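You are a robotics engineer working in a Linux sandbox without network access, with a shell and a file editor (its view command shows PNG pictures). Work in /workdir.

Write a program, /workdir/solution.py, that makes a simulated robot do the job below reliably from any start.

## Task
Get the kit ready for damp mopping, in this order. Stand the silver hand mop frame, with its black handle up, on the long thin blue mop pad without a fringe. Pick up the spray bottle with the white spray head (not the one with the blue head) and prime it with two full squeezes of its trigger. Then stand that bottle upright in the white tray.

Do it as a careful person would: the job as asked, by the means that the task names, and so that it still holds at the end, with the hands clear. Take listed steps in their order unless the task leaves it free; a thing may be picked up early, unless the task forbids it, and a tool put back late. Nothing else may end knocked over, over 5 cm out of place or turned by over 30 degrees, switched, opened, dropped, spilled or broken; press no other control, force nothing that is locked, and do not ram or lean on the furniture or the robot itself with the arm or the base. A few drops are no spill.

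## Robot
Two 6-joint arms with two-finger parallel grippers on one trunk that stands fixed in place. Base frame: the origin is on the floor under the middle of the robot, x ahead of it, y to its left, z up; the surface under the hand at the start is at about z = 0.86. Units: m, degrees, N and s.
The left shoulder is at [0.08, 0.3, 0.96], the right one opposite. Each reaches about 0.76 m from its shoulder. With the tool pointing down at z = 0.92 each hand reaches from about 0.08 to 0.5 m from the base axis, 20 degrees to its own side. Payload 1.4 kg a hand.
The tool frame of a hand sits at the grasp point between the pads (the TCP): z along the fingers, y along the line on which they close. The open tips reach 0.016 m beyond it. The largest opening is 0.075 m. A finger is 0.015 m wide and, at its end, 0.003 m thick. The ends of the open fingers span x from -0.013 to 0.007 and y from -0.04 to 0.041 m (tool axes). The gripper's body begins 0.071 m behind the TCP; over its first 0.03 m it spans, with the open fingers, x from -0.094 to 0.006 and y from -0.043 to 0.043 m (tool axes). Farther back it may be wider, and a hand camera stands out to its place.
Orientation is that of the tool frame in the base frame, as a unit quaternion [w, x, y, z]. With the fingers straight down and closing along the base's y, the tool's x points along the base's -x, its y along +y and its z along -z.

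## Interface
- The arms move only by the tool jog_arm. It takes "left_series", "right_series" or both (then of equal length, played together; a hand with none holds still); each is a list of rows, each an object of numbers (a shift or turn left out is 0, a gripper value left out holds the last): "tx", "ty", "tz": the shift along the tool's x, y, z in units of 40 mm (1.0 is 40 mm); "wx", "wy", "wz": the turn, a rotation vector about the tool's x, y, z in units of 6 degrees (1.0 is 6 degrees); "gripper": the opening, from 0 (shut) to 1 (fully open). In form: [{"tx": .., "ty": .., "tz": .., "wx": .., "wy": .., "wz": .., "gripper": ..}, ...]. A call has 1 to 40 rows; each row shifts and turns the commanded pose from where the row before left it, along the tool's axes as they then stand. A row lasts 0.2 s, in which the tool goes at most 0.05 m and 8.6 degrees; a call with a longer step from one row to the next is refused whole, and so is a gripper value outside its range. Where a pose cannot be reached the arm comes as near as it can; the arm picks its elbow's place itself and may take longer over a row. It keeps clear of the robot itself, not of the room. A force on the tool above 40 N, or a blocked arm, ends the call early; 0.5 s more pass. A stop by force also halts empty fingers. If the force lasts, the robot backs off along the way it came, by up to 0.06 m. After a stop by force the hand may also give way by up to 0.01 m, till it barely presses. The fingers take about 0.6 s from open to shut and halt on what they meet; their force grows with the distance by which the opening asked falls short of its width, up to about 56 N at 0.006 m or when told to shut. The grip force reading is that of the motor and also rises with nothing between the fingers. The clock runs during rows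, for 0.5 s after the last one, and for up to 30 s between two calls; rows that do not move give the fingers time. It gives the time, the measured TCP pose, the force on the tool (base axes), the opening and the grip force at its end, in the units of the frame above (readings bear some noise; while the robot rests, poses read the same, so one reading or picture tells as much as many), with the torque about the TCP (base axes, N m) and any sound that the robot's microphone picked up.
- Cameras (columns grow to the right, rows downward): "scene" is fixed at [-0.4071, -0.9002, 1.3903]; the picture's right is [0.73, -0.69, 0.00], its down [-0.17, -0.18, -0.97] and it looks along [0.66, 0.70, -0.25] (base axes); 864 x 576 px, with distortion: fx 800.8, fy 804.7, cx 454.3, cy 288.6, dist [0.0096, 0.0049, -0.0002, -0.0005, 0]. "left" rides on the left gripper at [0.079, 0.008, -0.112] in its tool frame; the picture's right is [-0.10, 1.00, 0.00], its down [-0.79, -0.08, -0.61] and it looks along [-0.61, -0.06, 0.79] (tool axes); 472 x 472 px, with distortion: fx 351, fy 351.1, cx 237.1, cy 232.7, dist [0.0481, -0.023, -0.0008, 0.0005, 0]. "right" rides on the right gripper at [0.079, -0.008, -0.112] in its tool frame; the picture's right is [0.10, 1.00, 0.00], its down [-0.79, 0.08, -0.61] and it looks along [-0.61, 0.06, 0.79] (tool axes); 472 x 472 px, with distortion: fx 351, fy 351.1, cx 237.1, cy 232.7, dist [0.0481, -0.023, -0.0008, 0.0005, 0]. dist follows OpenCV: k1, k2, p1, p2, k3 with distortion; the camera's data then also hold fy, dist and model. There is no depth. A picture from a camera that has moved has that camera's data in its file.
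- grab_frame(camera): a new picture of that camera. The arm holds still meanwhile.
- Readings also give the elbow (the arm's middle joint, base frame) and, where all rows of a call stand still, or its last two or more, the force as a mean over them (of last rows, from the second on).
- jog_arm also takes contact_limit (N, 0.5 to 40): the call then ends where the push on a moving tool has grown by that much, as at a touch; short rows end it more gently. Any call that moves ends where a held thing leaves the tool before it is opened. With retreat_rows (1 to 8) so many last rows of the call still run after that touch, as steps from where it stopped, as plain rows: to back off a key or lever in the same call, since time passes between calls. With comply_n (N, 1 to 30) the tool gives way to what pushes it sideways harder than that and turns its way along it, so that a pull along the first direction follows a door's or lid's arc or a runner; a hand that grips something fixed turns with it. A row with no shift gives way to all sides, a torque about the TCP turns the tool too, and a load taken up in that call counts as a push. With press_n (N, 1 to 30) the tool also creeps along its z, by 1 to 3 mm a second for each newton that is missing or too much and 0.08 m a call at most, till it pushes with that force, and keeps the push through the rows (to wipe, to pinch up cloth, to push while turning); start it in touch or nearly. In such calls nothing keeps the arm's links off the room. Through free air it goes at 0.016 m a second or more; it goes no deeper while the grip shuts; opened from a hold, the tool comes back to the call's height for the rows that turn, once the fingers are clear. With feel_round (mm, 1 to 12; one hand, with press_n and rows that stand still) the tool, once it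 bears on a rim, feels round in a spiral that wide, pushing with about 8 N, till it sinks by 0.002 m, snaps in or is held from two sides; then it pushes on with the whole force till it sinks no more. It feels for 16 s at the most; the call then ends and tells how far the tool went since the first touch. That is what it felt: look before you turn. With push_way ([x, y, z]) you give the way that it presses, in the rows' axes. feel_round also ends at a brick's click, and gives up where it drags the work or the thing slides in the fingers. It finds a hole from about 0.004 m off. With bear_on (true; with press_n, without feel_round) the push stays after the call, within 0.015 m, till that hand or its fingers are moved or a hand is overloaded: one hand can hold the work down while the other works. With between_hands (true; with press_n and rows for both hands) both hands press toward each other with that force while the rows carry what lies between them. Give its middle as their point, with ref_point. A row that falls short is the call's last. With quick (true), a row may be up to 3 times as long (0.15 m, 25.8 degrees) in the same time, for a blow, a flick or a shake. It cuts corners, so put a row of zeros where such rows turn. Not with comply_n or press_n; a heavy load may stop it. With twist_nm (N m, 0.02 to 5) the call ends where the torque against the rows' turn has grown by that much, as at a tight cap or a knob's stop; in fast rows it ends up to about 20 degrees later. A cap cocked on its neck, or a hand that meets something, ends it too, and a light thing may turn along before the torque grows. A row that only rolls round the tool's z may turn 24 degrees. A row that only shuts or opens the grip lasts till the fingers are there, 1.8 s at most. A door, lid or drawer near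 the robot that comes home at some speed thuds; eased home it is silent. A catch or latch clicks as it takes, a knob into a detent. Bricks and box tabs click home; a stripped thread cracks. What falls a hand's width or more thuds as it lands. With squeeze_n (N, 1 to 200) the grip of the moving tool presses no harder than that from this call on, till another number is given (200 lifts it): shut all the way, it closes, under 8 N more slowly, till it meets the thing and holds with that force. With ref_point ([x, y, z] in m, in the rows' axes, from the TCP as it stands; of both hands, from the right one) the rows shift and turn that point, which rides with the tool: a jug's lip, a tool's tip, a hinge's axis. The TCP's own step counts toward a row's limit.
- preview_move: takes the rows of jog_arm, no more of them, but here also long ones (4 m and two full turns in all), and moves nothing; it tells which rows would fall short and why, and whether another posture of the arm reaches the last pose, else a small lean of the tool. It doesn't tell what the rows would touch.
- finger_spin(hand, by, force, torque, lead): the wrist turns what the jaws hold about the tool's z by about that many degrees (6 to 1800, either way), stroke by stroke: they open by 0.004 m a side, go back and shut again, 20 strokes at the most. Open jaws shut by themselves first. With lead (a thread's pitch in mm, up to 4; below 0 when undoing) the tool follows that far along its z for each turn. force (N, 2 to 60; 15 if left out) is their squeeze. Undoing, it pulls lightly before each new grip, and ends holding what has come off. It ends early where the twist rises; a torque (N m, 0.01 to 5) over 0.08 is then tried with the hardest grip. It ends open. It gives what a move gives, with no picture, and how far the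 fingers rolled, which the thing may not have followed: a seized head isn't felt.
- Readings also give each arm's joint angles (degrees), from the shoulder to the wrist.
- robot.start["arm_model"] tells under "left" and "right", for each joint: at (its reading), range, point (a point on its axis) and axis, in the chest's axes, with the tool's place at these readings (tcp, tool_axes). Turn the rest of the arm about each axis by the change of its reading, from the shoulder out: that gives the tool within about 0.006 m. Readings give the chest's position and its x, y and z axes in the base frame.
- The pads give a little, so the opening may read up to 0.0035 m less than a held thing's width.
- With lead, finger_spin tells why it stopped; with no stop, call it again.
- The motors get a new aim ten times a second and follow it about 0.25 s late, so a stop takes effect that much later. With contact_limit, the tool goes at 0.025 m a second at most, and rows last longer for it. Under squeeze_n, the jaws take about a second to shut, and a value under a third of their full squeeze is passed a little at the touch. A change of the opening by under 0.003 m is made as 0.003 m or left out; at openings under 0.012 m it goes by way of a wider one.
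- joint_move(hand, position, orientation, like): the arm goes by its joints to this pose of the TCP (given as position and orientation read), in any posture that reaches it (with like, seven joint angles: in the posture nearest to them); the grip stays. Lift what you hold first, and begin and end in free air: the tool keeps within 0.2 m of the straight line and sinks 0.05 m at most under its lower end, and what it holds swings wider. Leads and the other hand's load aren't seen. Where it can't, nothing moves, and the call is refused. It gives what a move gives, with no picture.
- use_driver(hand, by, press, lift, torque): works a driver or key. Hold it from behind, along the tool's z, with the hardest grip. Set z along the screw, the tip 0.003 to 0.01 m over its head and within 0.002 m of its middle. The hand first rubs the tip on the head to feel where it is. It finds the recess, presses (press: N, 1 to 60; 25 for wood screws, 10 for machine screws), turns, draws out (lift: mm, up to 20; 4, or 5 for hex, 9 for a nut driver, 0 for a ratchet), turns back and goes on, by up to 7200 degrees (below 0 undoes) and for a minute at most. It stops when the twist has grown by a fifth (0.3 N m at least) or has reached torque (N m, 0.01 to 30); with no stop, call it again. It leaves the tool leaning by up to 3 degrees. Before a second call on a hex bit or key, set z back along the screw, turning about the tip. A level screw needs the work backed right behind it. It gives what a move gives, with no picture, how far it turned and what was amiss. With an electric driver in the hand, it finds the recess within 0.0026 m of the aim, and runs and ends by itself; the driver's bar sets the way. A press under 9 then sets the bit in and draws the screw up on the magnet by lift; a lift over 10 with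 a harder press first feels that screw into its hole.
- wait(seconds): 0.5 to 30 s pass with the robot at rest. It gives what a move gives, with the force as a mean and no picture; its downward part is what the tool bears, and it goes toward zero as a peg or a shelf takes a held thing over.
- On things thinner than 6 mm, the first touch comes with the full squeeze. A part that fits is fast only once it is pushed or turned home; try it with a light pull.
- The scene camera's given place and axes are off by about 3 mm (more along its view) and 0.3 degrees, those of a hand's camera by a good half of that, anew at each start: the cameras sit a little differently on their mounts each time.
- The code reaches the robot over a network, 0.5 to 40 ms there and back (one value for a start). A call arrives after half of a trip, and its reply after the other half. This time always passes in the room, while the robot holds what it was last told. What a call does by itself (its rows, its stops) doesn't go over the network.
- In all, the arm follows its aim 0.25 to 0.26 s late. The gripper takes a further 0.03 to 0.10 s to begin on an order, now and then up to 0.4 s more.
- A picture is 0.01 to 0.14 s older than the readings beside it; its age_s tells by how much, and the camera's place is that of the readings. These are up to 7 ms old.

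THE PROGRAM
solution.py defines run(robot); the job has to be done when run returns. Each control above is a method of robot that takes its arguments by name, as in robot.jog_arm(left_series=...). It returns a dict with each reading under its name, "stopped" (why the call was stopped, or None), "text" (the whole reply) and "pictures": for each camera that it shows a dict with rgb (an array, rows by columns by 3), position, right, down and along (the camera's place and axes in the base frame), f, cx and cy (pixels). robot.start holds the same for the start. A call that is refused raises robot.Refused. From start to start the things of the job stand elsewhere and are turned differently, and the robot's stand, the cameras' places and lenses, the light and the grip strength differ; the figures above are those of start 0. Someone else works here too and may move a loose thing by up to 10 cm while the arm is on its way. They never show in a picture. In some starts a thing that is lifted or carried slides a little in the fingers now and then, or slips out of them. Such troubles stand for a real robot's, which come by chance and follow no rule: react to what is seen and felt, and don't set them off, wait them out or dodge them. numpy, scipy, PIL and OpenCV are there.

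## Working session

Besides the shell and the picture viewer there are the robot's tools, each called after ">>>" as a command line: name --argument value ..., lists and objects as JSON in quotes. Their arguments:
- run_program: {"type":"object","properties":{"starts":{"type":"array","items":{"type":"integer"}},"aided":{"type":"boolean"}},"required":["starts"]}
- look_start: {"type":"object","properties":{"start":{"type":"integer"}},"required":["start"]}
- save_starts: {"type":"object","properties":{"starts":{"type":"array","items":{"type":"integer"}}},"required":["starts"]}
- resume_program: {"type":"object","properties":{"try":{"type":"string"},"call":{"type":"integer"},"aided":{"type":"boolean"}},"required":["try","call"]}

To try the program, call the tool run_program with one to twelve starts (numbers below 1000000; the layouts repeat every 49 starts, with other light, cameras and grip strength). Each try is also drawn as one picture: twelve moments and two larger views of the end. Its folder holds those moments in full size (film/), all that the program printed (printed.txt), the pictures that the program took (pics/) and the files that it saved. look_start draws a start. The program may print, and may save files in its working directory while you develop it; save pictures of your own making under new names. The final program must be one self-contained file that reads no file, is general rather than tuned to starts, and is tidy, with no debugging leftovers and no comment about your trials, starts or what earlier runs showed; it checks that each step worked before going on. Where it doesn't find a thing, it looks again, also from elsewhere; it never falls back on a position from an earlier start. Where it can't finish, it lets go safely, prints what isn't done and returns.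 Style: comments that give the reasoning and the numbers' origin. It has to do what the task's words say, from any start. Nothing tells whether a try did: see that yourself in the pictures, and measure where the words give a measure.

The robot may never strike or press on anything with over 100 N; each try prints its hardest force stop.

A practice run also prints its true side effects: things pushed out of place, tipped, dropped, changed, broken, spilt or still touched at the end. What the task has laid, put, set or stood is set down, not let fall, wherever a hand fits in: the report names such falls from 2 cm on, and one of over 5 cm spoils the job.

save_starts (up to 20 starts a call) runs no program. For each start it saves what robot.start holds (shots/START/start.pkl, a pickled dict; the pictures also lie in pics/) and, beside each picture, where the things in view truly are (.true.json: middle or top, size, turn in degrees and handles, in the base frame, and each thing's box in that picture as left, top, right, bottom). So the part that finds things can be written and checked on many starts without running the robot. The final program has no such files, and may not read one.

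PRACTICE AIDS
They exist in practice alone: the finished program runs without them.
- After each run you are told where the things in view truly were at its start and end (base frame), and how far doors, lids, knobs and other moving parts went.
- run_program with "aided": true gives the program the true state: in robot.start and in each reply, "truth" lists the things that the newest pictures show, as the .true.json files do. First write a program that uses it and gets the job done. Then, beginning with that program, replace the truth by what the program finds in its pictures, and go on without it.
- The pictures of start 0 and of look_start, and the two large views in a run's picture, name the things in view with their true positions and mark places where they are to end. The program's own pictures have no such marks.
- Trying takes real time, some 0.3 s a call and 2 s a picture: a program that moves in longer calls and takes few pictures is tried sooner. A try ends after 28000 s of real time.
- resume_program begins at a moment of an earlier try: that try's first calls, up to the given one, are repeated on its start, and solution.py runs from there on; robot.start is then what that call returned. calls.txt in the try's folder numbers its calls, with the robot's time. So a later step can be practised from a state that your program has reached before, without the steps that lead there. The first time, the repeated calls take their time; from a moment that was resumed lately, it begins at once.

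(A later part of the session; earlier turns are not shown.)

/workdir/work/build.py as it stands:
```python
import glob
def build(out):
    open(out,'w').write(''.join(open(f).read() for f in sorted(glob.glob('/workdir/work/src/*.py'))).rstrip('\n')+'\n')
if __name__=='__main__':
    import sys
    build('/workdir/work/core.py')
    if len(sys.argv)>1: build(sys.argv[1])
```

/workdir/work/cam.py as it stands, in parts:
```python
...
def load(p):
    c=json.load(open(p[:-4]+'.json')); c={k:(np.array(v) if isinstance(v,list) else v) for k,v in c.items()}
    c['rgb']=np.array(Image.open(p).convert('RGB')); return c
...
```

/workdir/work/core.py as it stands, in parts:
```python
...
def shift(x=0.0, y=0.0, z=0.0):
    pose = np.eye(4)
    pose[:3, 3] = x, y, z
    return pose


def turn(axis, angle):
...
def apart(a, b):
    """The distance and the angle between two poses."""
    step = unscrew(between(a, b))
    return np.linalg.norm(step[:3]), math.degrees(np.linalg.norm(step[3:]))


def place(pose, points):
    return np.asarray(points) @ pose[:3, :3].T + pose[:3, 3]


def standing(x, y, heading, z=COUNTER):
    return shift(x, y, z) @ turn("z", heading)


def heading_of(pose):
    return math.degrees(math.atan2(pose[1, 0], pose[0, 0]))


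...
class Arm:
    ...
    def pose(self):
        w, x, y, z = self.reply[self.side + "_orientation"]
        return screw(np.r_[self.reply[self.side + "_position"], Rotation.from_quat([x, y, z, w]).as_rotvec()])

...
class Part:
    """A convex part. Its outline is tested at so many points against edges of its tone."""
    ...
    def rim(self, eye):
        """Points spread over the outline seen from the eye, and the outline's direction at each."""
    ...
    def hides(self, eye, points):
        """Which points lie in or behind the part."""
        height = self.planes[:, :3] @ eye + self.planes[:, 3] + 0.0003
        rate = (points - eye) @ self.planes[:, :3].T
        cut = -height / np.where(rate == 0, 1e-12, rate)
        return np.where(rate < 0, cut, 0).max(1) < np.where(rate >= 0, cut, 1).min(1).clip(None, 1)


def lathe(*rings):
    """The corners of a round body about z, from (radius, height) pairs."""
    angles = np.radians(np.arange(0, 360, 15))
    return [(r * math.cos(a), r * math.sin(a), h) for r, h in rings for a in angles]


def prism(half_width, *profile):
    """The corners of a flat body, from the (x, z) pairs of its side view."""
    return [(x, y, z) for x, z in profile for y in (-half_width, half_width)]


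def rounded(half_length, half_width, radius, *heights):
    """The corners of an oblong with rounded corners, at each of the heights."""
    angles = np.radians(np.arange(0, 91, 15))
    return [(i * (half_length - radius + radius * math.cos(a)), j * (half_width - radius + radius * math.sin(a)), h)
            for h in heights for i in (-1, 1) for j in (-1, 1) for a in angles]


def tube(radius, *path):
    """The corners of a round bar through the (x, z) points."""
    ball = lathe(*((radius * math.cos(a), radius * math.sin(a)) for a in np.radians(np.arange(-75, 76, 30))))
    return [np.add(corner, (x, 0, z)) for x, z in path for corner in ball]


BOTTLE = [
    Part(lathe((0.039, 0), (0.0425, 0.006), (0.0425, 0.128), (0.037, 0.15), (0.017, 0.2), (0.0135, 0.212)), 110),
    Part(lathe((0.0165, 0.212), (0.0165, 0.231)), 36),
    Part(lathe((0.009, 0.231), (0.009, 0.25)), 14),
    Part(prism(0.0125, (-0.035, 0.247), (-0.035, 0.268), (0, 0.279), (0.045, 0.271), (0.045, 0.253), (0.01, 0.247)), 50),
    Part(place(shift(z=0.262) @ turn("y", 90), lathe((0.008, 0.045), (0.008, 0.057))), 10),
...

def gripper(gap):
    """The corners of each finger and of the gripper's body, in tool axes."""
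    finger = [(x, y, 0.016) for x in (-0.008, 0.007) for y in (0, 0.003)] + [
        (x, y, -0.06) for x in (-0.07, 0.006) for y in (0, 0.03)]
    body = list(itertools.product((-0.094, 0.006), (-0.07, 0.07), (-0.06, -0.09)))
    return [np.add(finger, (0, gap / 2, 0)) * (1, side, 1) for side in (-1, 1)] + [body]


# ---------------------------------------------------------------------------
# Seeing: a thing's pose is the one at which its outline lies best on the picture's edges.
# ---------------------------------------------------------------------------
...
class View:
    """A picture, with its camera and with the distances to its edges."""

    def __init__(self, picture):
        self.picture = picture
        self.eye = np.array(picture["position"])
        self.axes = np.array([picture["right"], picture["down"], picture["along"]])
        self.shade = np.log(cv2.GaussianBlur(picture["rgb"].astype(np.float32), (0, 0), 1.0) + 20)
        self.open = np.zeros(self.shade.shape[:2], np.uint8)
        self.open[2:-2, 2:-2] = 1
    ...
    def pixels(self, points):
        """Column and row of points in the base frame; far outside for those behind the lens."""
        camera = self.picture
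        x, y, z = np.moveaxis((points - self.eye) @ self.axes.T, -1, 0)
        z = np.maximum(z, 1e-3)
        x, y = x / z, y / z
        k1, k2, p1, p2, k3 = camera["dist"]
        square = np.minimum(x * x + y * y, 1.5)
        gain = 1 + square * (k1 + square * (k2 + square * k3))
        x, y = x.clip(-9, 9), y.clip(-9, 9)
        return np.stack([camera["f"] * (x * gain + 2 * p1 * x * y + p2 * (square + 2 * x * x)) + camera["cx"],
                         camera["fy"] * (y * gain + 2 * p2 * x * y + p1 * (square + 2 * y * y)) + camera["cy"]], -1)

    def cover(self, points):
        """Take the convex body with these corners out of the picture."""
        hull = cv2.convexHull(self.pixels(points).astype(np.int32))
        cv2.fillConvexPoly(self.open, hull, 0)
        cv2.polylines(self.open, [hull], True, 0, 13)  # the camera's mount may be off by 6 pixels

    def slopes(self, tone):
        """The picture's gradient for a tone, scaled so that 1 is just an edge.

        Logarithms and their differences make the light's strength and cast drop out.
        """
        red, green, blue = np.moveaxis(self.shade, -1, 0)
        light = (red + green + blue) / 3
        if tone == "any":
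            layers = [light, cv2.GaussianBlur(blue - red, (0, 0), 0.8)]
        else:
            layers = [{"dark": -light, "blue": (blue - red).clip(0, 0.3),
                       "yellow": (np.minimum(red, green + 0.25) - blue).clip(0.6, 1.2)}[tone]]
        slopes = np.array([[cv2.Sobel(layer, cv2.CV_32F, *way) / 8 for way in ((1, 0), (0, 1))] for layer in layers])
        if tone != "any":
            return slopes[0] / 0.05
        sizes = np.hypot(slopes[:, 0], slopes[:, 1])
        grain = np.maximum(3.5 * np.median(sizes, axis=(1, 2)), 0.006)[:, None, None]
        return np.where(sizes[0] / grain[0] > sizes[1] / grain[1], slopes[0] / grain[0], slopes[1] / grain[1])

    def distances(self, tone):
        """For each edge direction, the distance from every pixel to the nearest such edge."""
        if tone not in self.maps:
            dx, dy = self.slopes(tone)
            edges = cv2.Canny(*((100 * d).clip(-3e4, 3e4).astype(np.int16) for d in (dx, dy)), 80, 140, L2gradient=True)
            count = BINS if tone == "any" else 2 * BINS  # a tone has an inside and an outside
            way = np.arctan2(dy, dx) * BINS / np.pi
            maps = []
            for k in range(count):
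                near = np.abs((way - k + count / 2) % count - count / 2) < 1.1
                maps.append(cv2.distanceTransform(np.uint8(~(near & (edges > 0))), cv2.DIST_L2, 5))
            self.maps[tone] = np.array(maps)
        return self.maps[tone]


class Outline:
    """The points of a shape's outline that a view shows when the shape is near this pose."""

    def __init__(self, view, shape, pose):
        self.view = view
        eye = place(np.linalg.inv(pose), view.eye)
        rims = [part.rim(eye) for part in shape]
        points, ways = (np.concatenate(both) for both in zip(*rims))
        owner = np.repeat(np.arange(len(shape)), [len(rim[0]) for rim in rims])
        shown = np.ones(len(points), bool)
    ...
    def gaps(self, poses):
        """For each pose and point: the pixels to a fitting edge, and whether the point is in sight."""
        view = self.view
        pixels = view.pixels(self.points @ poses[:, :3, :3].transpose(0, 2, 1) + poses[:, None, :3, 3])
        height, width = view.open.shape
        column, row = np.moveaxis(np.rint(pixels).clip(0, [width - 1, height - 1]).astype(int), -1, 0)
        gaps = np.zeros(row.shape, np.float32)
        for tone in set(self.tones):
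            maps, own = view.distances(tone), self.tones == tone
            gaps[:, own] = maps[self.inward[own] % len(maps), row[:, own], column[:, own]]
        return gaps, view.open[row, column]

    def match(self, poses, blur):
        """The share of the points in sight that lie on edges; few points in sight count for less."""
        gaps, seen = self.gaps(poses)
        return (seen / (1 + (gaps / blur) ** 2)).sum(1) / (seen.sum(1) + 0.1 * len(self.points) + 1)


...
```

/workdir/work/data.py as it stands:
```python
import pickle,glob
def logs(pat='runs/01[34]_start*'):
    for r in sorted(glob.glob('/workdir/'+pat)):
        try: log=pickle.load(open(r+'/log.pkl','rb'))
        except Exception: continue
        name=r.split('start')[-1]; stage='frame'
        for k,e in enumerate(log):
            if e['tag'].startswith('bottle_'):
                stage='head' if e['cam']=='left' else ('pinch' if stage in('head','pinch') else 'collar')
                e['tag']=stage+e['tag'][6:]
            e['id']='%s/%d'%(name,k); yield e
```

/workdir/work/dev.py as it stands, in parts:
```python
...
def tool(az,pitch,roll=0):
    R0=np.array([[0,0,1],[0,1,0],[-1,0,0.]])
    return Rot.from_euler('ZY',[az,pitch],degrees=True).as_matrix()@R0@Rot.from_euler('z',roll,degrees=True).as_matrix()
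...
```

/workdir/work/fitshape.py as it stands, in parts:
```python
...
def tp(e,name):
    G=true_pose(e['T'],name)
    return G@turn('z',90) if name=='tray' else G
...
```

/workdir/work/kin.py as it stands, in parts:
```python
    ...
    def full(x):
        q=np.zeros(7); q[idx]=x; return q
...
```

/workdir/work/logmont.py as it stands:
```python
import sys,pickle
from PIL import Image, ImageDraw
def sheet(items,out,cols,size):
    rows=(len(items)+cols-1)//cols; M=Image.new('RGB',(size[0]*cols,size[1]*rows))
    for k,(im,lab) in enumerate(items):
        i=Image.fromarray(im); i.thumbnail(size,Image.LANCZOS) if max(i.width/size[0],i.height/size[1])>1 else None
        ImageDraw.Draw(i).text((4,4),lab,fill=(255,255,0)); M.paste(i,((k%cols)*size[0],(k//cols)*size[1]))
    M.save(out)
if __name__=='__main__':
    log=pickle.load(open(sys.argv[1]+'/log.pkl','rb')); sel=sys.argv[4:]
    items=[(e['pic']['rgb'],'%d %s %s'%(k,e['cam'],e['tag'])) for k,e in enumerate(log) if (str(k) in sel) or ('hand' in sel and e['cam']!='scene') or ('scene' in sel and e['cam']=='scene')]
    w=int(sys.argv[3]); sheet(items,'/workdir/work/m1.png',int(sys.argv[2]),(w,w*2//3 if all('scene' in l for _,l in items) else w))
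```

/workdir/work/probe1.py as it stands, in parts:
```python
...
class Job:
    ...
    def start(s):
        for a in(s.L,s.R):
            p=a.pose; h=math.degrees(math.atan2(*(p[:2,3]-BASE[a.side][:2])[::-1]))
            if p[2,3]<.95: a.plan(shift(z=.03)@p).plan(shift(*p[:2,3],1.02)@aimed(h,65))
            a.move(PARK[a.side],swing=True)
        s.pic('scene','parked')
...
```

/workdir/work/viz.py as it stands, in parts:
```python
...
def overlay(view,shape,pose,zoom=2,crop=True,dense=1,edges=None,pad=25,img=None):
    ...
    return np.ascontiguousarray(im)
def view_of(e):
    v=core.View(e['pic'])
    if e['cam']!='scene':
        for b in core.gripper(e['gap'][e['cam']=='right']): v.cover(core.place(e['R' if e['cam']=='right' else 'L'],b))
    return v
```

View /workdir/work/m1.png

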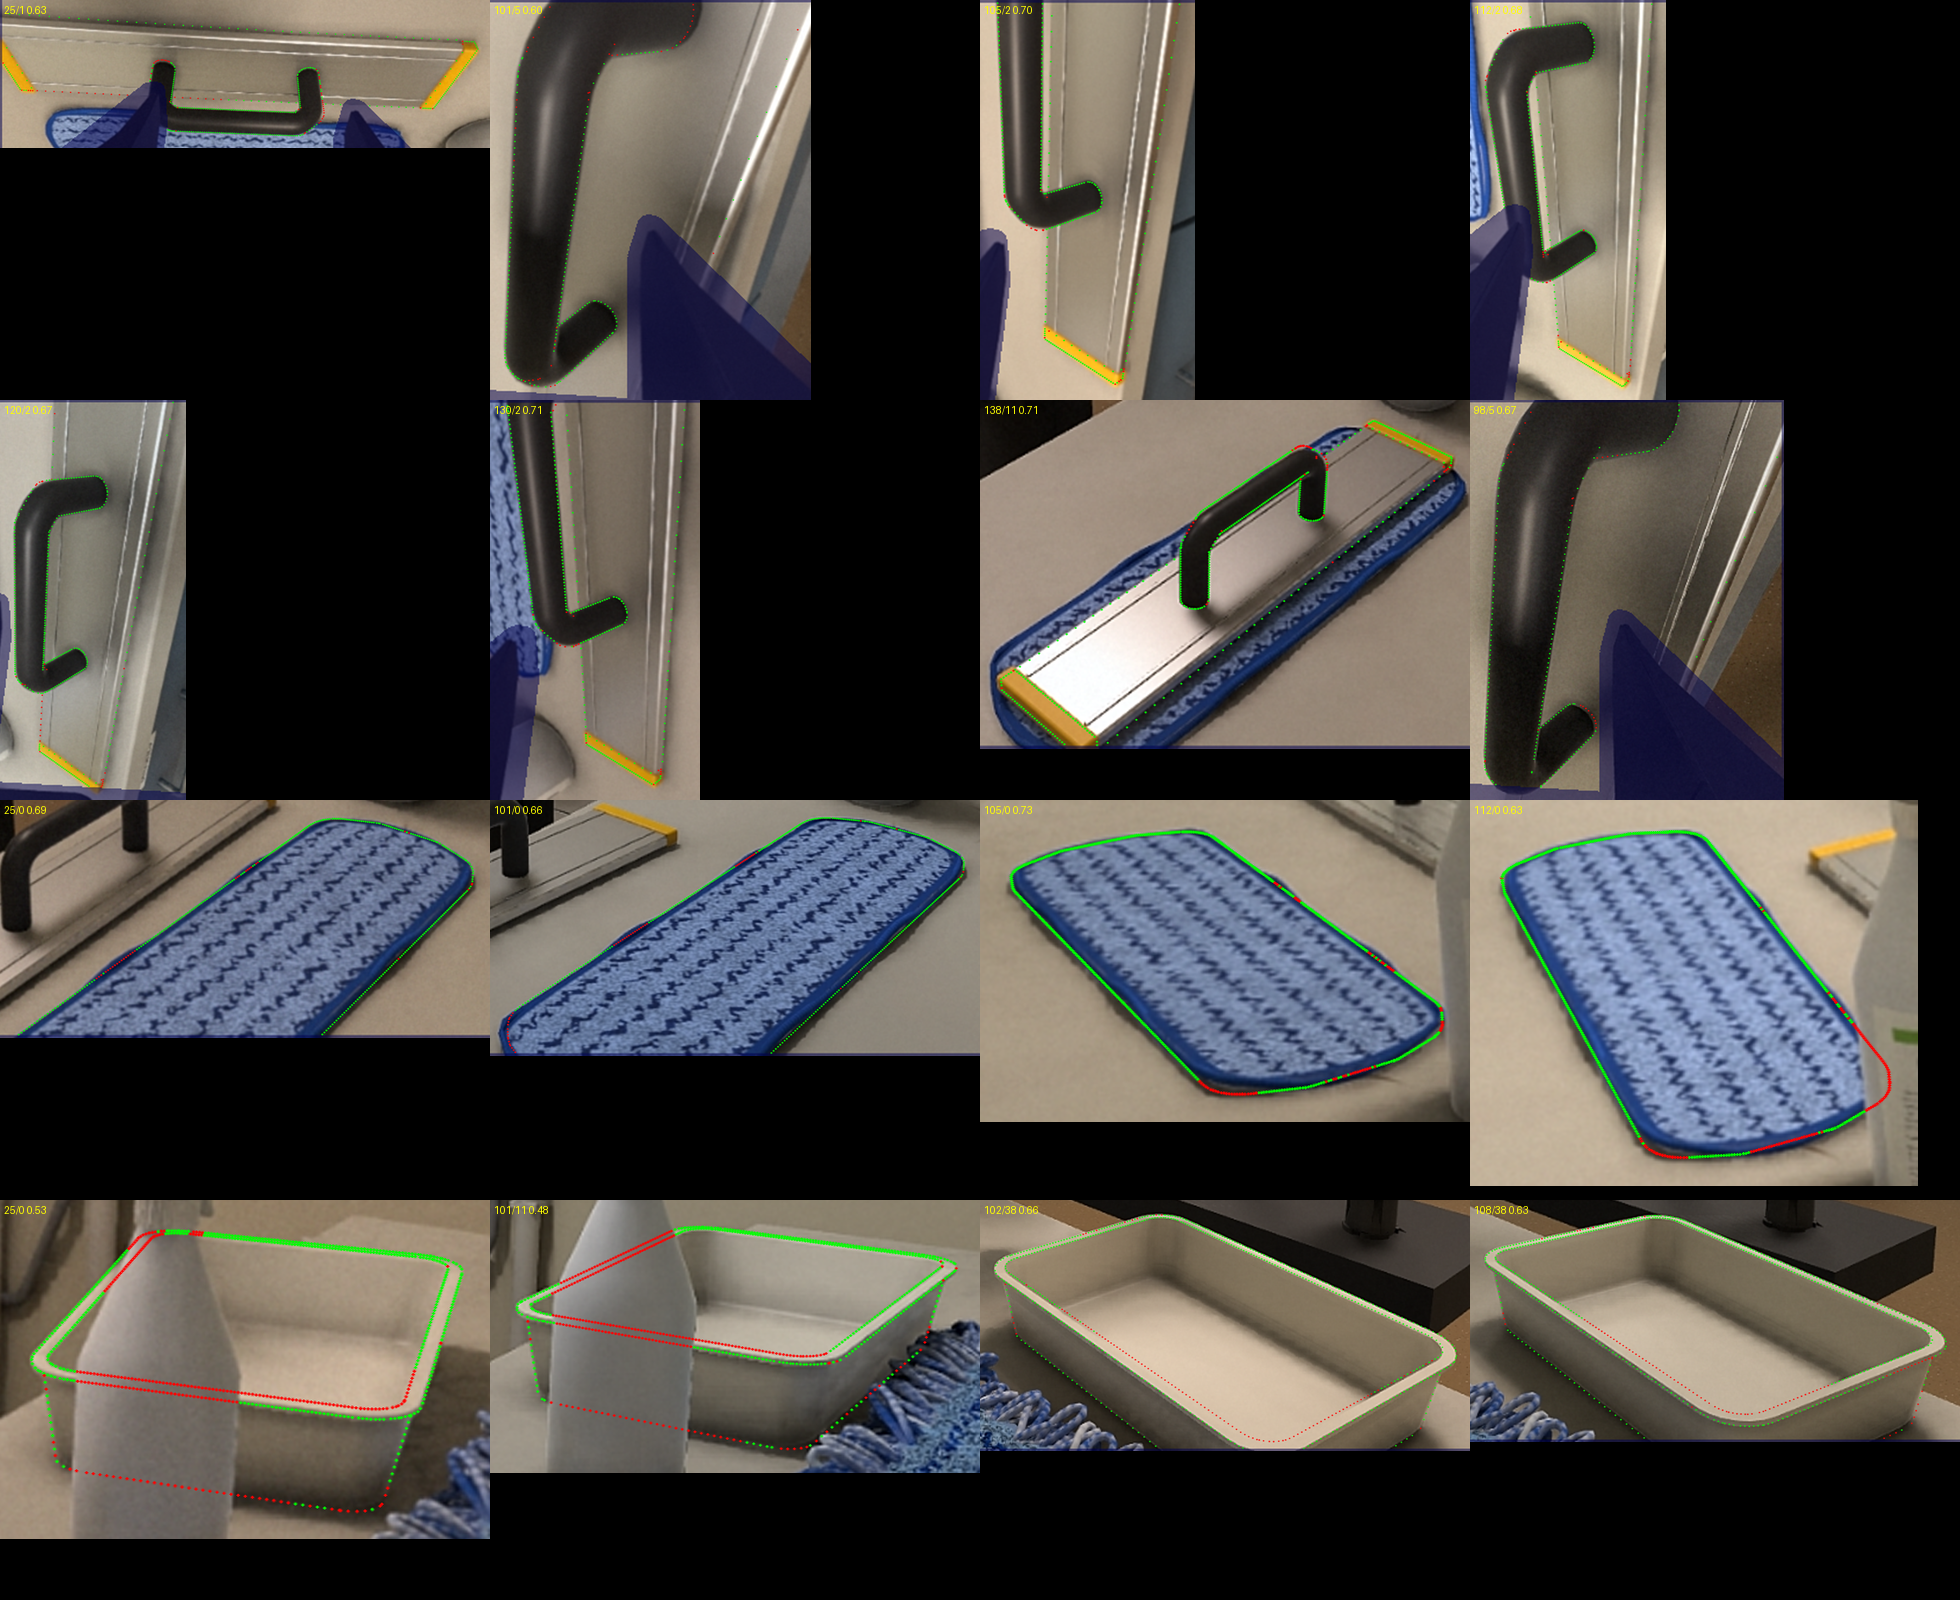

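```bash
cd /workdir; python3 - <<'E'
s=open('work/src/20_shapes.py').read()
a=s.index('BOTTLE = ['); b=s.index('def gripper')
s=s[:a]+'''BOTTLE = [  # body, collar, stem, head, nozzle, and the trigger's two halves
    Part(lathe((0.039, 0), (0.0435, 0.006), (0.0435, 0.128), (0.037, 0.15), (0.017, 0.2), (0.014, 0.212)), 110),
    Part(lathe((0.017, 0.212), (0.017, 0.231)), 36),
    Part(lathe((0.009, 0.231), (0.009, 0.252)), 14),
    Part(prism(0.0115, (-0.034, 0.25), (-0.031, 0.269), (-0.01, 0.277), (0.011, 0.276),
               (0.045, 0.2715), (0.045, 0.256)), 60),
    Part(place(shift(z=0.2645) @ turn("y", 90), lathe((0.008, 0.045), (0.008, 0.056))), 10),
    Part(prism(0.0055, (0.0285, 0.255), (0.0355, 0.255), (0.039, 0.232), (0.032, 0.231)), 14),
    Part(prism(0.0055, (0.039, 0.233), (0.032, 0.232), (0.043, 0.206), (0.048, 0.208)), 20),
]
FRAME = [  # plate and handle bar; at each end a cap, a bend and a post
    Part(prism(0.042, (-0.208, 0), (-0.208, 0.012), (0.208, 0.012), (0.208, 0)), 40),
    Part(tube(0.0106, (-0.0545, 0.074), (0.0545, 0.074)), 50, "dark"),
] + [part for end in (-1, 1) for part in (
    Part(prism(0.043, *((end * x, z) for x in (0.208, 0.22) for z in (0.002, 0.012))), 30, "yellow"),
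    Part(tube(0.0106, (end * 0.0545, 0.074), (end * 0.0705, 0.06)), 12, "dark"),
    Part(place(shift(end * 0.0705), lathe((0.0106, 0.012), (0.0106, 0.06))), 24, "dark"),
)]
PAD = [Part(rounded(0.211, 0.072, 0.03, 0.003, 0.012) + rounded(0.22, 0.035, 0.01, 0.003, 0.012), 160, "blue")]
TRAY = [  # the rim's outer and inner edge, and the wall
    Part(rounded(0.186, 0.121, 0.034, 0.067, 0.07), 100),
    Part(rounded(0.176, 0.111, 0.024, 0.0705, 0.0707), 70),
    Part(rounded(0.179, 0.114, 0.027, 0.067) + rounded(0.169, 0.104, 0.023, 0), 60),
]


'''+s[b:]
open('work/src/20_shapes.py','w').write(s)
E
cat > work/src/30_vision.py <<'E'
# ---------------------------------------------------------------------------
# Seeing: a thing's pose is the one at which its outline lies best on the picture's edges.
# ---------------------------------------------------------------------------

BINS = 12  # edge directions told apart in half a turn


class View:
    """A picture, with its camera and with the distances to its edges."""

    def __init__(self, picture, tool=None, gap=0.0):
        self.picture = picture
        self.eye = np.array(picture["position"])
        self.axes = np.array([picture["right"], picture["down"], picture["along"]])
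        self.shade = np.log(cv2.GaussianBlur(picture["rgb"].astype(np.float32), (0, 0), 1.0) + 20)
        self.open = np.zeros(self.shade.shape[:2], np.uint8)
        self.open[2:-2, 2:-2] = 1
        self.maps = {}
        # How far the camera may be from its given place (m, degrees), and about which point it may be turned.
        if tool is None:
            self.pivot, slack = shift(*self.eye), (0.003, 0.3)
        else:
            self.pivot, slack = shift(*tool[:3, 3]), (0.007, 2.5)
            for corners in gripper(gap):
                self.cover(place(tool, corners))
        self.slack = np.repeat([slack[0], math.radians(slack[1])], 3)

    def pixels(self, points):
        """Column and row of points in the base frame; far outside for those behind the lens."""
        camera = self.picture
        x, y, z = np.moveaxis((points - self.eye) @ self.axes.T, -1, 0)
        z = np.maximum(z, 1e-3)
        x, y = (x / z).clip(-9, 9), (y / z).clip(-9, 9)
        k1, k2, p1, p2, k3 = camera["dist"]
        square = np.minimum(x * x + y * y, 1.5)
        gain = 1 + square * (k1 + square * (k2 + square * k3))
        return np.stack([camera["f"] * (x * gain + 2 * p1 * x * y + p2 * (square + 2 * x * x)) + camera["cx"],
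                         camera["fy"] * (y * gain + 2 * p2 * x * y + p1 * (square + 2 * y * y)) + camera["cy"]], -1)

    def cells(self, points):
        """The rows and columns at which points show; those outside the picture fall on its border."""
        height, width = self.open.shape
        column, row = np.moveaxis(np.rint(self.pixels(points)).clip(0, [width - 1, height - 1]).astype(int), -1, 0)
        return row, column

    def cover(self, points):
        """Take the convex body with these corners out of the picture."""
        hull = cv2.convexHull(self.pixels(points).astype(np.int32))
        cv2.fillConvexPoly(self.open, hull, 0)
        cv2.polylines(self.open, [hull], True, 0, 13)  # the camera's mount may be off by 6 pixels

    def slopes(self, tone):
        """The picture's gradient for a tone, scaled so that 1 is just an edge.

        Logarithms and their differences make the light's strength and cast drop out.
        """
        red, green, blue = np.moveaxis(self.shade, -1, 0)
        light = (red + green + blue) / 3
        if tone == "any":
            layers = [light, cv2.GaussianBlur(blue - red, (0, 0), 0.8)]
        else:
            layers = [{"dark": -light, "blue": (blue - red).clip(0, 0.3),
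                       "yellow": (np.minimum(red, green + 0.25) - blue).clip(0.5, 1.1)}[tone]]
        slopes = np.array([[cv2.Sobel(layer, cv2.CV_32F, *way) / 8 for way in ((1, 0), (0, 1))] for layer in layers])
        if tone != "any":
            return slopes[0] / 0.045
        sizes = np.hypot(slopes[:, 0], slopes[:, 1])
        grain = np.maximum(3.5 * np.median(sizes, axis=(1, 2)), 0.006)[:, None, None]
        return np.where(sizes[0] / grain[0] > sizes[1] / grain[1], slopes[0] / grain[0], slopes[1] / grain[1])

    def distances(self, tone):
        """For each edge direction, the distance from every pixel to the nearest such edge.

        Where edges crowd, as in a fringe, any outline would fit, so distances there are stretched.
        """
        if tone not in self.maps:
            dx, dy = self.slopes(tone)
            edges = cv2.Canny(*((100 * d).clip(-3e4, 3e4).astype(np.int16) for d in (dx, dy)), 80, 140, L2gradient=True)
            count = BINS if tone == "any" else 2 * BINS  # a tone has an inside and an outside
            way = np.arctan2(dy, dx) * BINS / np.pi
            maps = []
            for k in range(count):
                near = np.abs((way - k + count / 2) % count - count / 2) < 1.1
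                plain = np.minimum(cv2.distanceTransform(np.uint8(~(near & (edges > 0))), cv2.DIST_L2, 5), 200)
                stretch = np.maximum(6 / cv2.blur(plain + 0.1, (31, 31)), 1)
                maps.append((plain + 0.5) * stretch - 0.5)
            self.maps[tone] = np.array(maps)
        return self.maps[tone]


class Outline:
    """The points of a shape's outline that a view shows when the shape is near this pose."""

    def __init__(self, view, shape, pose):
        self.view = view
        eye = place(np.linalg.inv(pose), view.eye)
        rims = [part.rim(eye) for part in shape]
        points, ways = (np.concatenate(both) for both in zip(*rims))
        owner = np.repeat(np.arange(len(shape)), [len(rim[0]) for rim in rims])
        shown = np.ones(len(points), bool)
        for k, part in enumerate(shape):
            shown &= (owner == k) | ~part.hides(eye, points)
        self.points, ways, owner = points[shown], ways[shown], owner[shown]
        way = view.pixels(place(pose, self.points + 0.01 * ways)) - view.pixels(place(pose, self.points))
        self.inward = np.rint(np.arctan2(way[:, 0], -way[:, 1]) * BINS / np.pi).astype(int)
        self.tones = np.array([shape[k].tone for k in owner])

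    def gaps(self, poses):
        """For each pose and point: the pixels to a fitting edge, and whether the point is in sight."""
        view = self.view
        row, column = view.cells(self.points @ poses[:, :3, :3].transpose(0, 2, 1) + poses[:, None, :3, 3])
        gaps = np.zeros(row.shape, np.float32)
        for tone in set(self.tones):
            maps, own = view.distances(tone), self.tones == tone
            gaps[:, own] = maps[self.inward[own] % len(maps), row[:, own], column[:, own]]
        return gaps, view.open[row, column]

    def match(self, poses, blur):
        """The share of the points in sight that lie on edges; few points in sight count for less."""
        gaps, seen = self.gaps(poses)
        return (seen / (1 + (gaps / blur) ** 2)).sum(1) / (seen.sum(1) + 0.15 * len(self.points) + 1)


def screws(steps):
    poses = np.tile(np.eye(4), (len(steps), 1, 1))
    poses[:, :3, 3] = steps[:, :3]
    poses[:, :3, :3] = Rotation.from_rotvec(steps[:, 3:]).as_matrix()
    return poses


class Search:
    """The search for a shape round a guess.

    A sample has nine numbers: the thing's shift in x and y, its turn about its own upright
    axis, and the six of the camera's error, the latter in units of their expected size.
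    """

    def __init__(self, view, shape, guess):
        self.view, self.shape, self.guess = view, shape, guess
        self.random = np.random.default_rng(0)

    def poses(self, samples):
        view = self.view
        things = self.guess @ screws(np.outer(np.radians(samples[:, 2]), [0, 0, 0, 0, 0, 1]))
        things[:, :2, 3] += samples[:, :2]
        return view.pivot @ screws(samples[:, 3:] * view.slack) @ np.linalg.inv(view.pivot) @ things

    def rank(self, middle, samples, blur):
        """The samples and their worth, best first. A large camera error costs a little."""
        outline = Outline(self.view, self.shape, self.poses(middle[None])[0])
        worth = outline.match(self.poses(samples), blur) - 0.004 * (samples[:, 3:] ** 2).sum(1)
        order = np.argsort(-worth)
        return samples[order], worth[order]

    def climb(self, mean, cover, blurs):
        """Sample ever more closely round the best samples; gives their worth, mean and covariance."""
        for blur in blurs:
            samples, worth = self.rank(mean, self.random.multivariate_normal(mean, cover, 300), blur)
            cover = 0.3 * cover + 0.7 * (samples[:30] - mean).T @ (samples[:30] - mean) / 30
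            mean = samples[:30].mean(0)
        return worth[:30].mean(), mean, cover

    def best(self, stray, swivel):
        """The best pose within the stray (m, in x and y) and the swivel (degrees), and its match."""
        # An outline's points hold for some 10 degrees of view, so the range is cut into such cells.
        span = np.r_[np.broadcast_to(stray, 2), swivel]
        distance = np.linalg.norm(self.guess[:3, 3] - self.view.eye)
        counts = np.ceil(span / [0.07 * distance, 0.07 * distance, 10]).clip(1).astype(int)
        half = span / counts
        found = []
        for cell in np.ndindex(*counts):
            middle = np.r_[half * (2 * np.array(cell) + 1) - span, np.zeros(6)]
            if self.view.open[self.view.cells(place(self.poses(middle[None])[0], sketch(self.shape)))].any():
                count = max(250, 3000 // counts.prod())
                samples = middle + np.c_[self.random.uniform(-half, half, (count, 3)), self.random.normal(size=(count, 6))]
                samples, worth = self.rank(middle, samples, 8)
                found += zip(worth[:count // 250], samples)
        if not found:
            return self.guess, 0.0
        cover = np.diag(np.r_[half / 3, np.full(6, 0.7)] ** 2)
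        rough = [self.climb(sample, cover, (7, 6, 5, 4, 3.5)) for _, sample in sorted(found, key=lambda f: -f[0])[:8]]
        fine = [self.climb(mean, 2 * cover, np.geomspace(3.5, 1.5, 12))
                for _, mean, cover in sorted(rough, key=lambda f: -f[0])[:2]]
        pose = self.poses(max(fine, key=lambda f: f[0])[1][None])
        return pose[0], Outline(self.view, self.shape, pose[0]).match(pose, 1.5)[0]


def sketch(shape):
    """A few dozen points that mark the room a shape takes."""
    corners = np.concatenate([part.corners for part in shape])
    return corners[::len(corners) // 40]


E
python3 work/build.py
python3 - <<'E'
s=open('/workdir/work/viz.py').read()
s=s[:s.index('def view_of')]+'''def view_of(e):
    if e['cam']=='scene': return core.View(e['pic'])
    return core.View(e['pic'],e['R' if e['cam']=='right' else 'L'],e['gap'][e['cam']=='right'])
'''
open('/workdir/work/viz.py','w').write(s)
E
cat > work/t3.py <<'E'
import sys; sys.path.insert(0,'/workdir/work')
from core import *
import data, viz, time
from fitshape import tp
from logmont import sheet
np.set_printoptions(precision=1,suppress=True,linewidth=170)
SH=dict(bottle=BOTTLE,pad=PAD,tray=TRAY,frame=FRAME)
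items=[]
for e in data.logs():
    if e['tag']!='parked': continue
    v=viz.view_of(e); line=e['id']
    for n in sys.argv[1:]:
        t=time.process_time()
        if n=='bottle':
            P,s=Search(v,SH[n],standing(.55,0,90)).best((.25,.6),10)
            P,s=Search(v,SH[n],standing(*P[:2,3],90)).best(.02,180)
        else: P,s=Search(v,SH[n],standing(.55,0,90)).best((.25,.6),50)
        G=tp(e,n); m=360 if n=='bottle' else 180
        line+=' | %s %.2f %s %.1f %.1fs'%(n,s,1000*(P-G)[:3,3],(heading_of(P)-heading_of(G)+m/2)%m-m/2,time.process_time()-t)
    print(line,flush=True)
E
export OMP_NUM_THREADS=1 OPENBLAS_NUM_THREADS=1; (python3 work/t3.py bottle pad > /tmp/a.txt &); python3 work/t3.py tray frame; cat /tmp/a.txt
```

```text
25/0 | tray 0.51 [ 2.6 -1.  -3.8] 0.3 1.0s | frame 0.53 [ -7.3   9.1 -13. ] -0.8 1.6s
101/0 | tray 0.44 [-5.2  9.6  2.1] -0.5 1.1s | frame 0.47 [-8.5  7.5 -1.7] 0.3 1.5s
102/0 | tray 0.61 [-2.9 -3.3  4. ] -0.1 1.1s | frame 0.40 [-13.1 -23.3  -2.5] 2.0 1.6s
105/0 | tray 0.59 [-0.9 -0.4 -2.5] 0.3 1.0s | frame 0.34 [-5.2 -9.8 -7.1] 0.1 1.5s
108/0 | tray 0.60 [-1.3 -3.2 -0.8] 0.3 1.0s | frame 0.45 [-17.7 -38.8  -9.9] -0.0 1.5s
112/0 | tray 0.61 [-4.1 -4.3 -2. ] -0.5 1.0s | frame 0.44 [-4.5 -9.1 -3.2] 0.6 1.5s
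119/0 | tray 0.46 [-8.3  7.   3.2] -0.1 1.0s | frame 0.51 [-5.7  5.5 -1.1] -0.7 1.4s
120/0 | tray 0.30 [10.9 21.9 -4.7] 0.0 0.7s | frame 0.52 [ 1.9 16.9 -6.9] 0.5 1.1s
126/0 | tray 0.48 [ 1.2 -1.1  5.2] -0.2 0.8s | frame 0.59 [ 2.5  9.8 -2.5] -0.2 1.3s
130/0 | tray 0.45 [-5.3 15.2 -4.9] 0.3 1.0s | frame 0.52 [-4.2 10.  -6. ] 0.3 1.5s
138/0 | tray 0.51 [ 1.7 -2.  -4.4] 0.0 1.0s | frame 0.53 [ 3.1 -4.5 -6. ] 1.1 1.5s
143/0 | tray 0.52 [0.3 2.6 8.1] -0.0 1.0s | frame 0.57 [-3.2  7.7 -0.1] -0.4 1.5s
98/0 | tray 0.41 [-5.4 -1.4 -1.6] 0.5 0.8s | frame 0.53 [ 6.6  5.1 -8. ] 0.2 1.2s
25/0 | bottle 0.56 [ 2.1 -2.6 -2.4] 2.1 1.1s | pad 0.66 [ 6.9 -6.  -0.9] -0.3 1.0s
101/0 | bottle 0.57 [-8.8 14.9  3.1] 0.2 1.1s | pad 0.66 [  5.3 -11.    5.7] -0.3 0.9s
102/0 | bottle 0.49 [-10.3 -18.    4. ] 1.4 1.1s | pad 0.71 [ 6.4 11.5  9.2] -0.0 0.9s
105/0 | bottle 0.51 [2.4 3.3 0.6] 0.0 1.0s | pad 0.72 [ 6.1 15.2 -0.6] -0.2 0.9s
108/0 | bottle 0.53 [2.5 0.7 2.4] -0.4 0.9s | pad 0.70 [ 7.4 12.8  2.1] 0.0 0.8s
112/0 | bottle 0.55 [-3.1 -1.1  3.4] 0.1 1.0s | pad 0.66 [ 1.8 19.5  9.4] -0.2 0.9s
119/0 | bottle 0.54 [-2.7  0.5  5.2] 0.6 1.0s | pad 0.50 [1.7 5.9 0.4] 0.5 0.9s
120/0 | bottle 0.50 [-0.1 11.8  1.8] -0.3 0.9s | pad 0.70 [-10.9  -9.9  12.9] 0.2 0.7s
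126/0 | bottle 0.56 [2.4 3.2 4.4] -0.8 1.0s | pad 0.71 [ -2.5 -10.    9.1] 0.0 0.7s
130/0 | bottle 0.55 [0.9 3.3 0.6] 0.1 1.0s | pad 0.63 [7.1 4.9 0.7] 0.1 0.8s
138/0 | bottle 0.52 [ 4.  -7.  -0.5] 1.3 1.0s | pad 0.69 [ 12.  -16.5   5.2] -0.5 0.9s
143/0 | bottle 0.59 [0.2 3.6 7.1] 2.4 1.0s | pad 0.72 [  6.  -14.6  11.3] -0.3 0.9s
98/0 | bottle 0.56 [-15.1 -13.7   4.2] -2.7 1.0s | pad 0.53 [-5.8 -1.5 -2.9] 0.4 0.7s
```

```bash
cd /workdir; cat >> work/data.py <<'E'
def shots():
    import json
    for k in range(51):
        try: s=pickle.load(open('/workdir/shots/%d/start.pkl'%k,'rb'))
        except Exception: continue
        T={}
        for f in glob.glob('/workdir/shots/%d/pics/*.true.json'%k):
            j=json.load(open(f))
            for t in (j if isinstance(j,list) else j.get('things',j.get('truth'))): T[t['name']]=t
        yield dict(id='s%d'%k,cam='scene',tag='start',pic=s['pictures']['scene'],T=T)
E
sed -i 's/- 0.004 \* (samples/- STRAYING * (samples/; s/^BINS = 12.*/&\nSTRAYING = 0.004/' work/src/30_vision.py; python3 work/build.py
cat > work/t4.py <<'E'
import sys; sys.path.insert(0,'/workdir/work')
from core import *
import core, data, viz, time, collections
from fitshape import tp
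np.set_printoptions(precision=1,suppress=True,linewidth=170)
def padm(l,w,h): return [Part(rounded(l-.009, w, 0.03, 0.002, h) + rounded(l, 0.035, 0.01, 0.002, h), 160, "blue")]
V={'a':[('bottle',BOTTLE),('tray',TRAY),('frame',FRAME)],'b':[('pad',padm(.22,.072,.012)),('pad',padm(.223,.073,.012)),('pad',padm(.226,.073,.012)),('pad',padm(.223,.074,.014))]}[sys.argv[1]]
R=collections.defaultdict(list)
for e in [e for e in data.logs() if e['tag']=='parked']+list(data.shots()):
    v=viz.view_of(e)
    for k,(n,S) in enumerate(V):
        try: G=tp(e,n)
        except KeyError: continue
        for w in(.004,.015):
            core.STRAYING=w
            P,s=Search(v,S,G).best(.03,5); d=(P-G)[:3,3]; a=G[:3,3]-v.eye; a/=np.linalg.norm(a)
            R[k,n,w].append((s,*d*1000,d@a*1000,np.linalg.norm(d[:2])*1000))
for k,r in R.items():
    r=np.array(r); r=r[r[:,0]>.35]; print(k,len(r),'%.3f'%r[:,0].mean(),'mean',r[:,1:5].mean(0),'xy err',np.percentile(r[:,5],[50,90,100]))
E
export OMP_NUM_THREADS=1 OPENBLAS_NUM_THREADS=1; (python3 work/t4.py a > /tmp/a.txt 2>&1 &); python3 work/t4.py b; sleep 45; cat /tmp/a.txt
```

```text
(0, 'pad', 0.004) 63 0.645 mean [  4.6   5.9   3.8 -11.5] xy err [13.7 26.6 34.1]
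(0, 'pad', 0.015) 63 0.633 mean [ 4.1  6.   2.9 -9.4] xy err [12.  22.1 30.6]
(1, 'pad', 0.004) 63 0.646 mean [ 2.7  4.3 -0.6 -1.7] xy err [ 8.1 17.1 37.2]
(1, 'pad', 0.015) 63 0.634 mean [ 2.5  3.7 -0.2 -2.6] xy err [ 7.8 15.9 23.1]
(2, 'pad', 0.004) 63 0.642 mean [ 2.2  1.4 -2.7  2.8] xy err [ 6.3 10.7 46.7]
(2, 'pad', 0.015) 63 0.635 mean [ 1.6  0.6 -1.8  0.3] xy err [ 5.4 12.4 19.9]
(3, 'pad', 0.004) 63 0.626 mean [ 0.6  4.7 -6.7 10.5] xy err [ 9.7 26.1 48. ]
(3, 'pad', 0.015) 62 0.604 mean [ 0.9  2.5 -4.   4.1] xy err [ 7.  14.5 35.4]
(0, 'bottle', 0.004) 63 0.507 mean [-1.3 -3.3  2.1  1.8] xy err [ 8.4 22.5 42.8]
(0, 'bottle', 0.015) 63 0.500 mean [-0.9 -0.4  1.6  3.7] xy err [ 8.9 22.7 43.6]
(1, 'tray', 0.004) 62 0.518 mean [-1.6  0.2 -0.   2.2] xy err [ 5.6 11.6 22.3]
(1, 'tray', 0.015) 62 0.512 mean [-1.6  0.6 -0.3  2.8] xy err [ 6.  14.1 22.8]
(2, 'frame', 0.004) 48 0.506 mean [-1.9  1.6 -4.3 10.5] xy err [10.6 21.7 30.1]
(2, 'frame', 0.015) 48 0.500 mean [-1.1  0.9 -2.9  7.5] xy err [ 9.4 17.3 25.9]
```

```bash
cd /workdir; python3 - <<'E'
s=open('work/src/20_shapes.py').read()
s=s.replace("rounded(0.211, 0.072, 0.03, 0.003, 0.012) + rounded(0.22, 0.035, 0.01, 0.003, 0.012)","rounded(0.216, 0.073, 0.03, 0.002, 0.012) + rounded(0.225, 0.035, 0.01, 0.002, 0.012)")
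s=s.replace("0.208, 0), (-0.208, 0.012), (0.208, 0.012), (0.208, 0)","0.207, 0), (-0.207, 0.012), (0.207, 0.012), (0.207, 0)").replace("(0.208, 0.22) for","(0.207, 0.2185) for")
open('work/src/20_shapes.py','w').write(s)
s=open('work/src/30_vision.py').read()
s=s.replace("STRAYING = 0.004\n","").replace("STRAYING","0.005")
open('work/src/30_vision.py','w').write(s)
E
python3 work/build.py
cat > work/t5.py <<'E'
import sys; sys.path.insert(0,'/workdir/work')
from core import *
import core, data, viz, time, collections
from fitshape import tp
from logmont import sheet
np.set_printoptions(precision=2,suppress=True,linewidth=170)
rng=np.random.default_rng(1)
R=collections.defaultdict(list); bad=[]
for e in data.logs():
    t=e['tag']
    if e['cam']=='scene' or t not in sys.argv[2:]: continue
    n,S,pt=('frame',FRAME,(0,0,.074)) if t.startswith(('frame','survey')) else ('tray',TRAY,(0,0,0)) if t.startswith('tray') else ('bottle',BOTTLE,(0,0,.24))
    v=viz.view_of(e); G=tp(e,n); st,sw=(.04,15) if t.endswith(('far','survey')) else (.008,5)
    t0=time.process_time()
    res=[Search(v,S,shift(*rng.uniform(-st,st,2)*.8)@G@turn('z',rng.uniform(-sw,sw)*.7)).best(st,sw) for k in range(3)]
    t0=(time.process_time()-t0)/3
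    pts=np.array([place(P,pt) for P,s in res]); sc=[s for P,s in res]
    b=int(np.argmax(sc)); dev=np.linalg.norm(pts-pts[b],axis=1).max(); ang=max(apart(P,res[b][0])[1] for P,s in res)
    a=rng.uniform(0,6.3); f=Search(v,S,shift(.1*np.cos(a),.1*np.sin(a))@G).best(st,sw)[1]
    R[t].append((min(sc),dev*1000,ang,np.linalg.norm(pts[b]-place(G,pt))*1000,apart(res[b][0],G)[1],f,t0))
    if min(sc)<.38 or dev>.006: bad.append((viz.overlay(v,S,res[int(np.argmin(sc))][0],zoom=1,crop=False),'%s %s %.2f %.2f %.0f'%(e['id'],t,min(sc),max(sc),dev*1000)))
for k,r in R.items():
    r=np.array(r); print(k,len(r),'score',np.percentile(r[:,0],[0,50]),'rep mm',np.percentile(r[:,1],[50,100]),'deg',np.percentile(r[:,2],[50,100]),'vs truth',np.percentile(r[:,3],[50,100]),np.percentile(r[:,4],[50,100]),'false',np.sort(r[:,5])[-3:],'%.1fs'%r[:,6].mean())
if bad: sheet(bad[:10],'/workdir/work/%s.png'%sys.argv[1],5,(390,390))
E
export OMP_NUM_THREADS=1 OPENBLAS_NUM_THREADS=1; (python3 work/t5.py m2 survey frame_far frame_100 frame_40 frame_0 frame_lifted frame_done tray_survey > /tmp/a.txt 2>&1 &); python3 work/t5.py m1 collar_far collar_90 collar_40 collar_0 head_far head_80 head_40 head_0 head_up pinch_far pinch_90 pinch_40 pinch_0 stood; cat /tmp/a.txt
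```

```text
collar_far 9 score [0.52 0.55] rep mm [0.24 2.6 ] deg [0.17 0.48] vs truth [16.73 27.93] [2.51 5.13] false [0.55 0.55 0.55] 0.4s
collar_90 9 score [0.55 0.59] rep mm [0.41 2.73] deg [0.54 2.26] vs truth [15.44 24.01] [2.8  4.91] false [0.32 0.33 0.34] 0.4s
collar_40 9 score [0.55 0.59] rep mm [0.14 0.78] deg [0.07 1.45] vs truth [12.92 23.01] [2.66 5.28] false [0.15 0.29 0.32] 0.3s
collar_0 9 score [0.5  0.52] rep mm [0.28 2.31] deg [0.21 0.79] vs truth [14.08 18.65] [2.5 5.1] false [0.18 0.26 0.26] 0.3s
head_far 8 score [0.52 0.57] rep mm [0.63 8.01] deg [0.37 3.19] vs truth [14.35 31.09] [2.57 7.93] false [0.59 0.59 0.65] 0.4s
head_80 8 score [0.49 0.51] rep mm [1.28 4.5 ] deg [0.52 3.84] vs truth [14.65 29.71] [3.04 5.71] false [0.3  0.3  0.34] 0.4s
head_40 8 score [0.38 0.51] rep mm [ 5.64 16.1 ] deg [4.91 6.13] vs truth [12.75 25.59] [3.63 6.91] false [0.35 0.37 0.37] 0.4s
head_0 8 score [0.47 0.51] rep mm [0.46 2.33] deg [0.57 2.97] vs truth [ 8.7 25.3] [2.61 4.66] false [0.19 0.24 0.34] 0.4s
head_up 8 score [0.26 0.47] rep mm [ 0.34 21.34] deg [ 4.23 12.91] vs truth [10.2  25.58] [7.05 8.9 ] false [0.27 0.28 0.3 ] 0.4s
pinch_far 8 score [0.49 0.52] rep mm [0.38 1.64] deg [0.3  1.69] vs truth [17.72 20.35] [3.44 6.6 ] false [0.53 0.53 0.54] 0.4s
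pinch_90 8 score [0.46 0.52] rep mm [0.15 0.38] deg [0.11 0.31] vs truth [13.66 16.05] [3.88 7.  ] false [0.26 0.27 0.47] 0.4s
pinch_40 8 score [0.43 0.49] rep mm [0.21 2.88] deg [0.18 1.36] vs truth [13.96 18.  ] [3.52 6.45] false [0.15 0.15 0.2 ] 0.4s
pinch_0 8 score [0.42 0.45] rep mm [0.21 1.22] deg [0.26 0.71] vs truth [14.07 17.23] [4.02 5.48] false [0.21 0.21 0.22] 0.4s
stood 7 score [0.51 0.6 ] rep mm [0.21 5.33] deg [0.32 2.05] vs truth [10.75 28.58] [3.37 3.54] false [0.29 0.31 0.32] 0.4s
survey 13 score [0.5  0.54] rep mm [ 0.26 24.06] deg [0.16 3.59] vs truth [11.72 28.59] [4.26 5.92] false [0.54 0.54 0.57] 0.4s
frame_far 13 score [0.58 0.63] rep mm [0.16 0.88] deg [0.09 0.3 ] vs truth [14.67 26.5 ] [4.4  6.03] false [0.63 0.64 0.65] 0.4s
frame_100 13 score [0.59 0.63] rep mm [0.2  2.74] deg [0.07 0.78] vs truth [10.41 17.8 ] [3.62 5.33] false [0.32 0.34 0.39] 0.4s
frame_40 13 score [0.56 0.61] rep mm [0.18 1.57] deg [0.14 2.16] vs truth [ 8.25 16.67] [4.21 5.51] false [0.27 0.27 0.5 ] 0.4s
frame_0 13 score [0.51 0.59] rep mm [0.17 1.57] deg [0.14 2.79] vs truth [ 7.56 13.63] [3.69 4.84] false [0.25 0.26 0.31] 0.4s
frame_lifted 12 score [0.38 0.45] rep mm [0.19 1.71] deg [0.12 1.7 ] vs truth [ 8.51 12.07] [3.2  4.55] false [0.28 0.3  0.39] 0.4s
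frame_done 9 score [0.61 0.62] rep mm [0.28 0.44] deg [0.08 0.16] vs truth [10.05 18.75] [4.7  6.35] false [0.38 0.4  0.43] 0.4s
tray_survey 7 score [0.36 0.45] rep mm [ 1.49 38.63] deg [0.17 7.95] vs truth [24.18 36.59] [2.91 4.05] false [0.45 0.49 0.55] 0.3s
```

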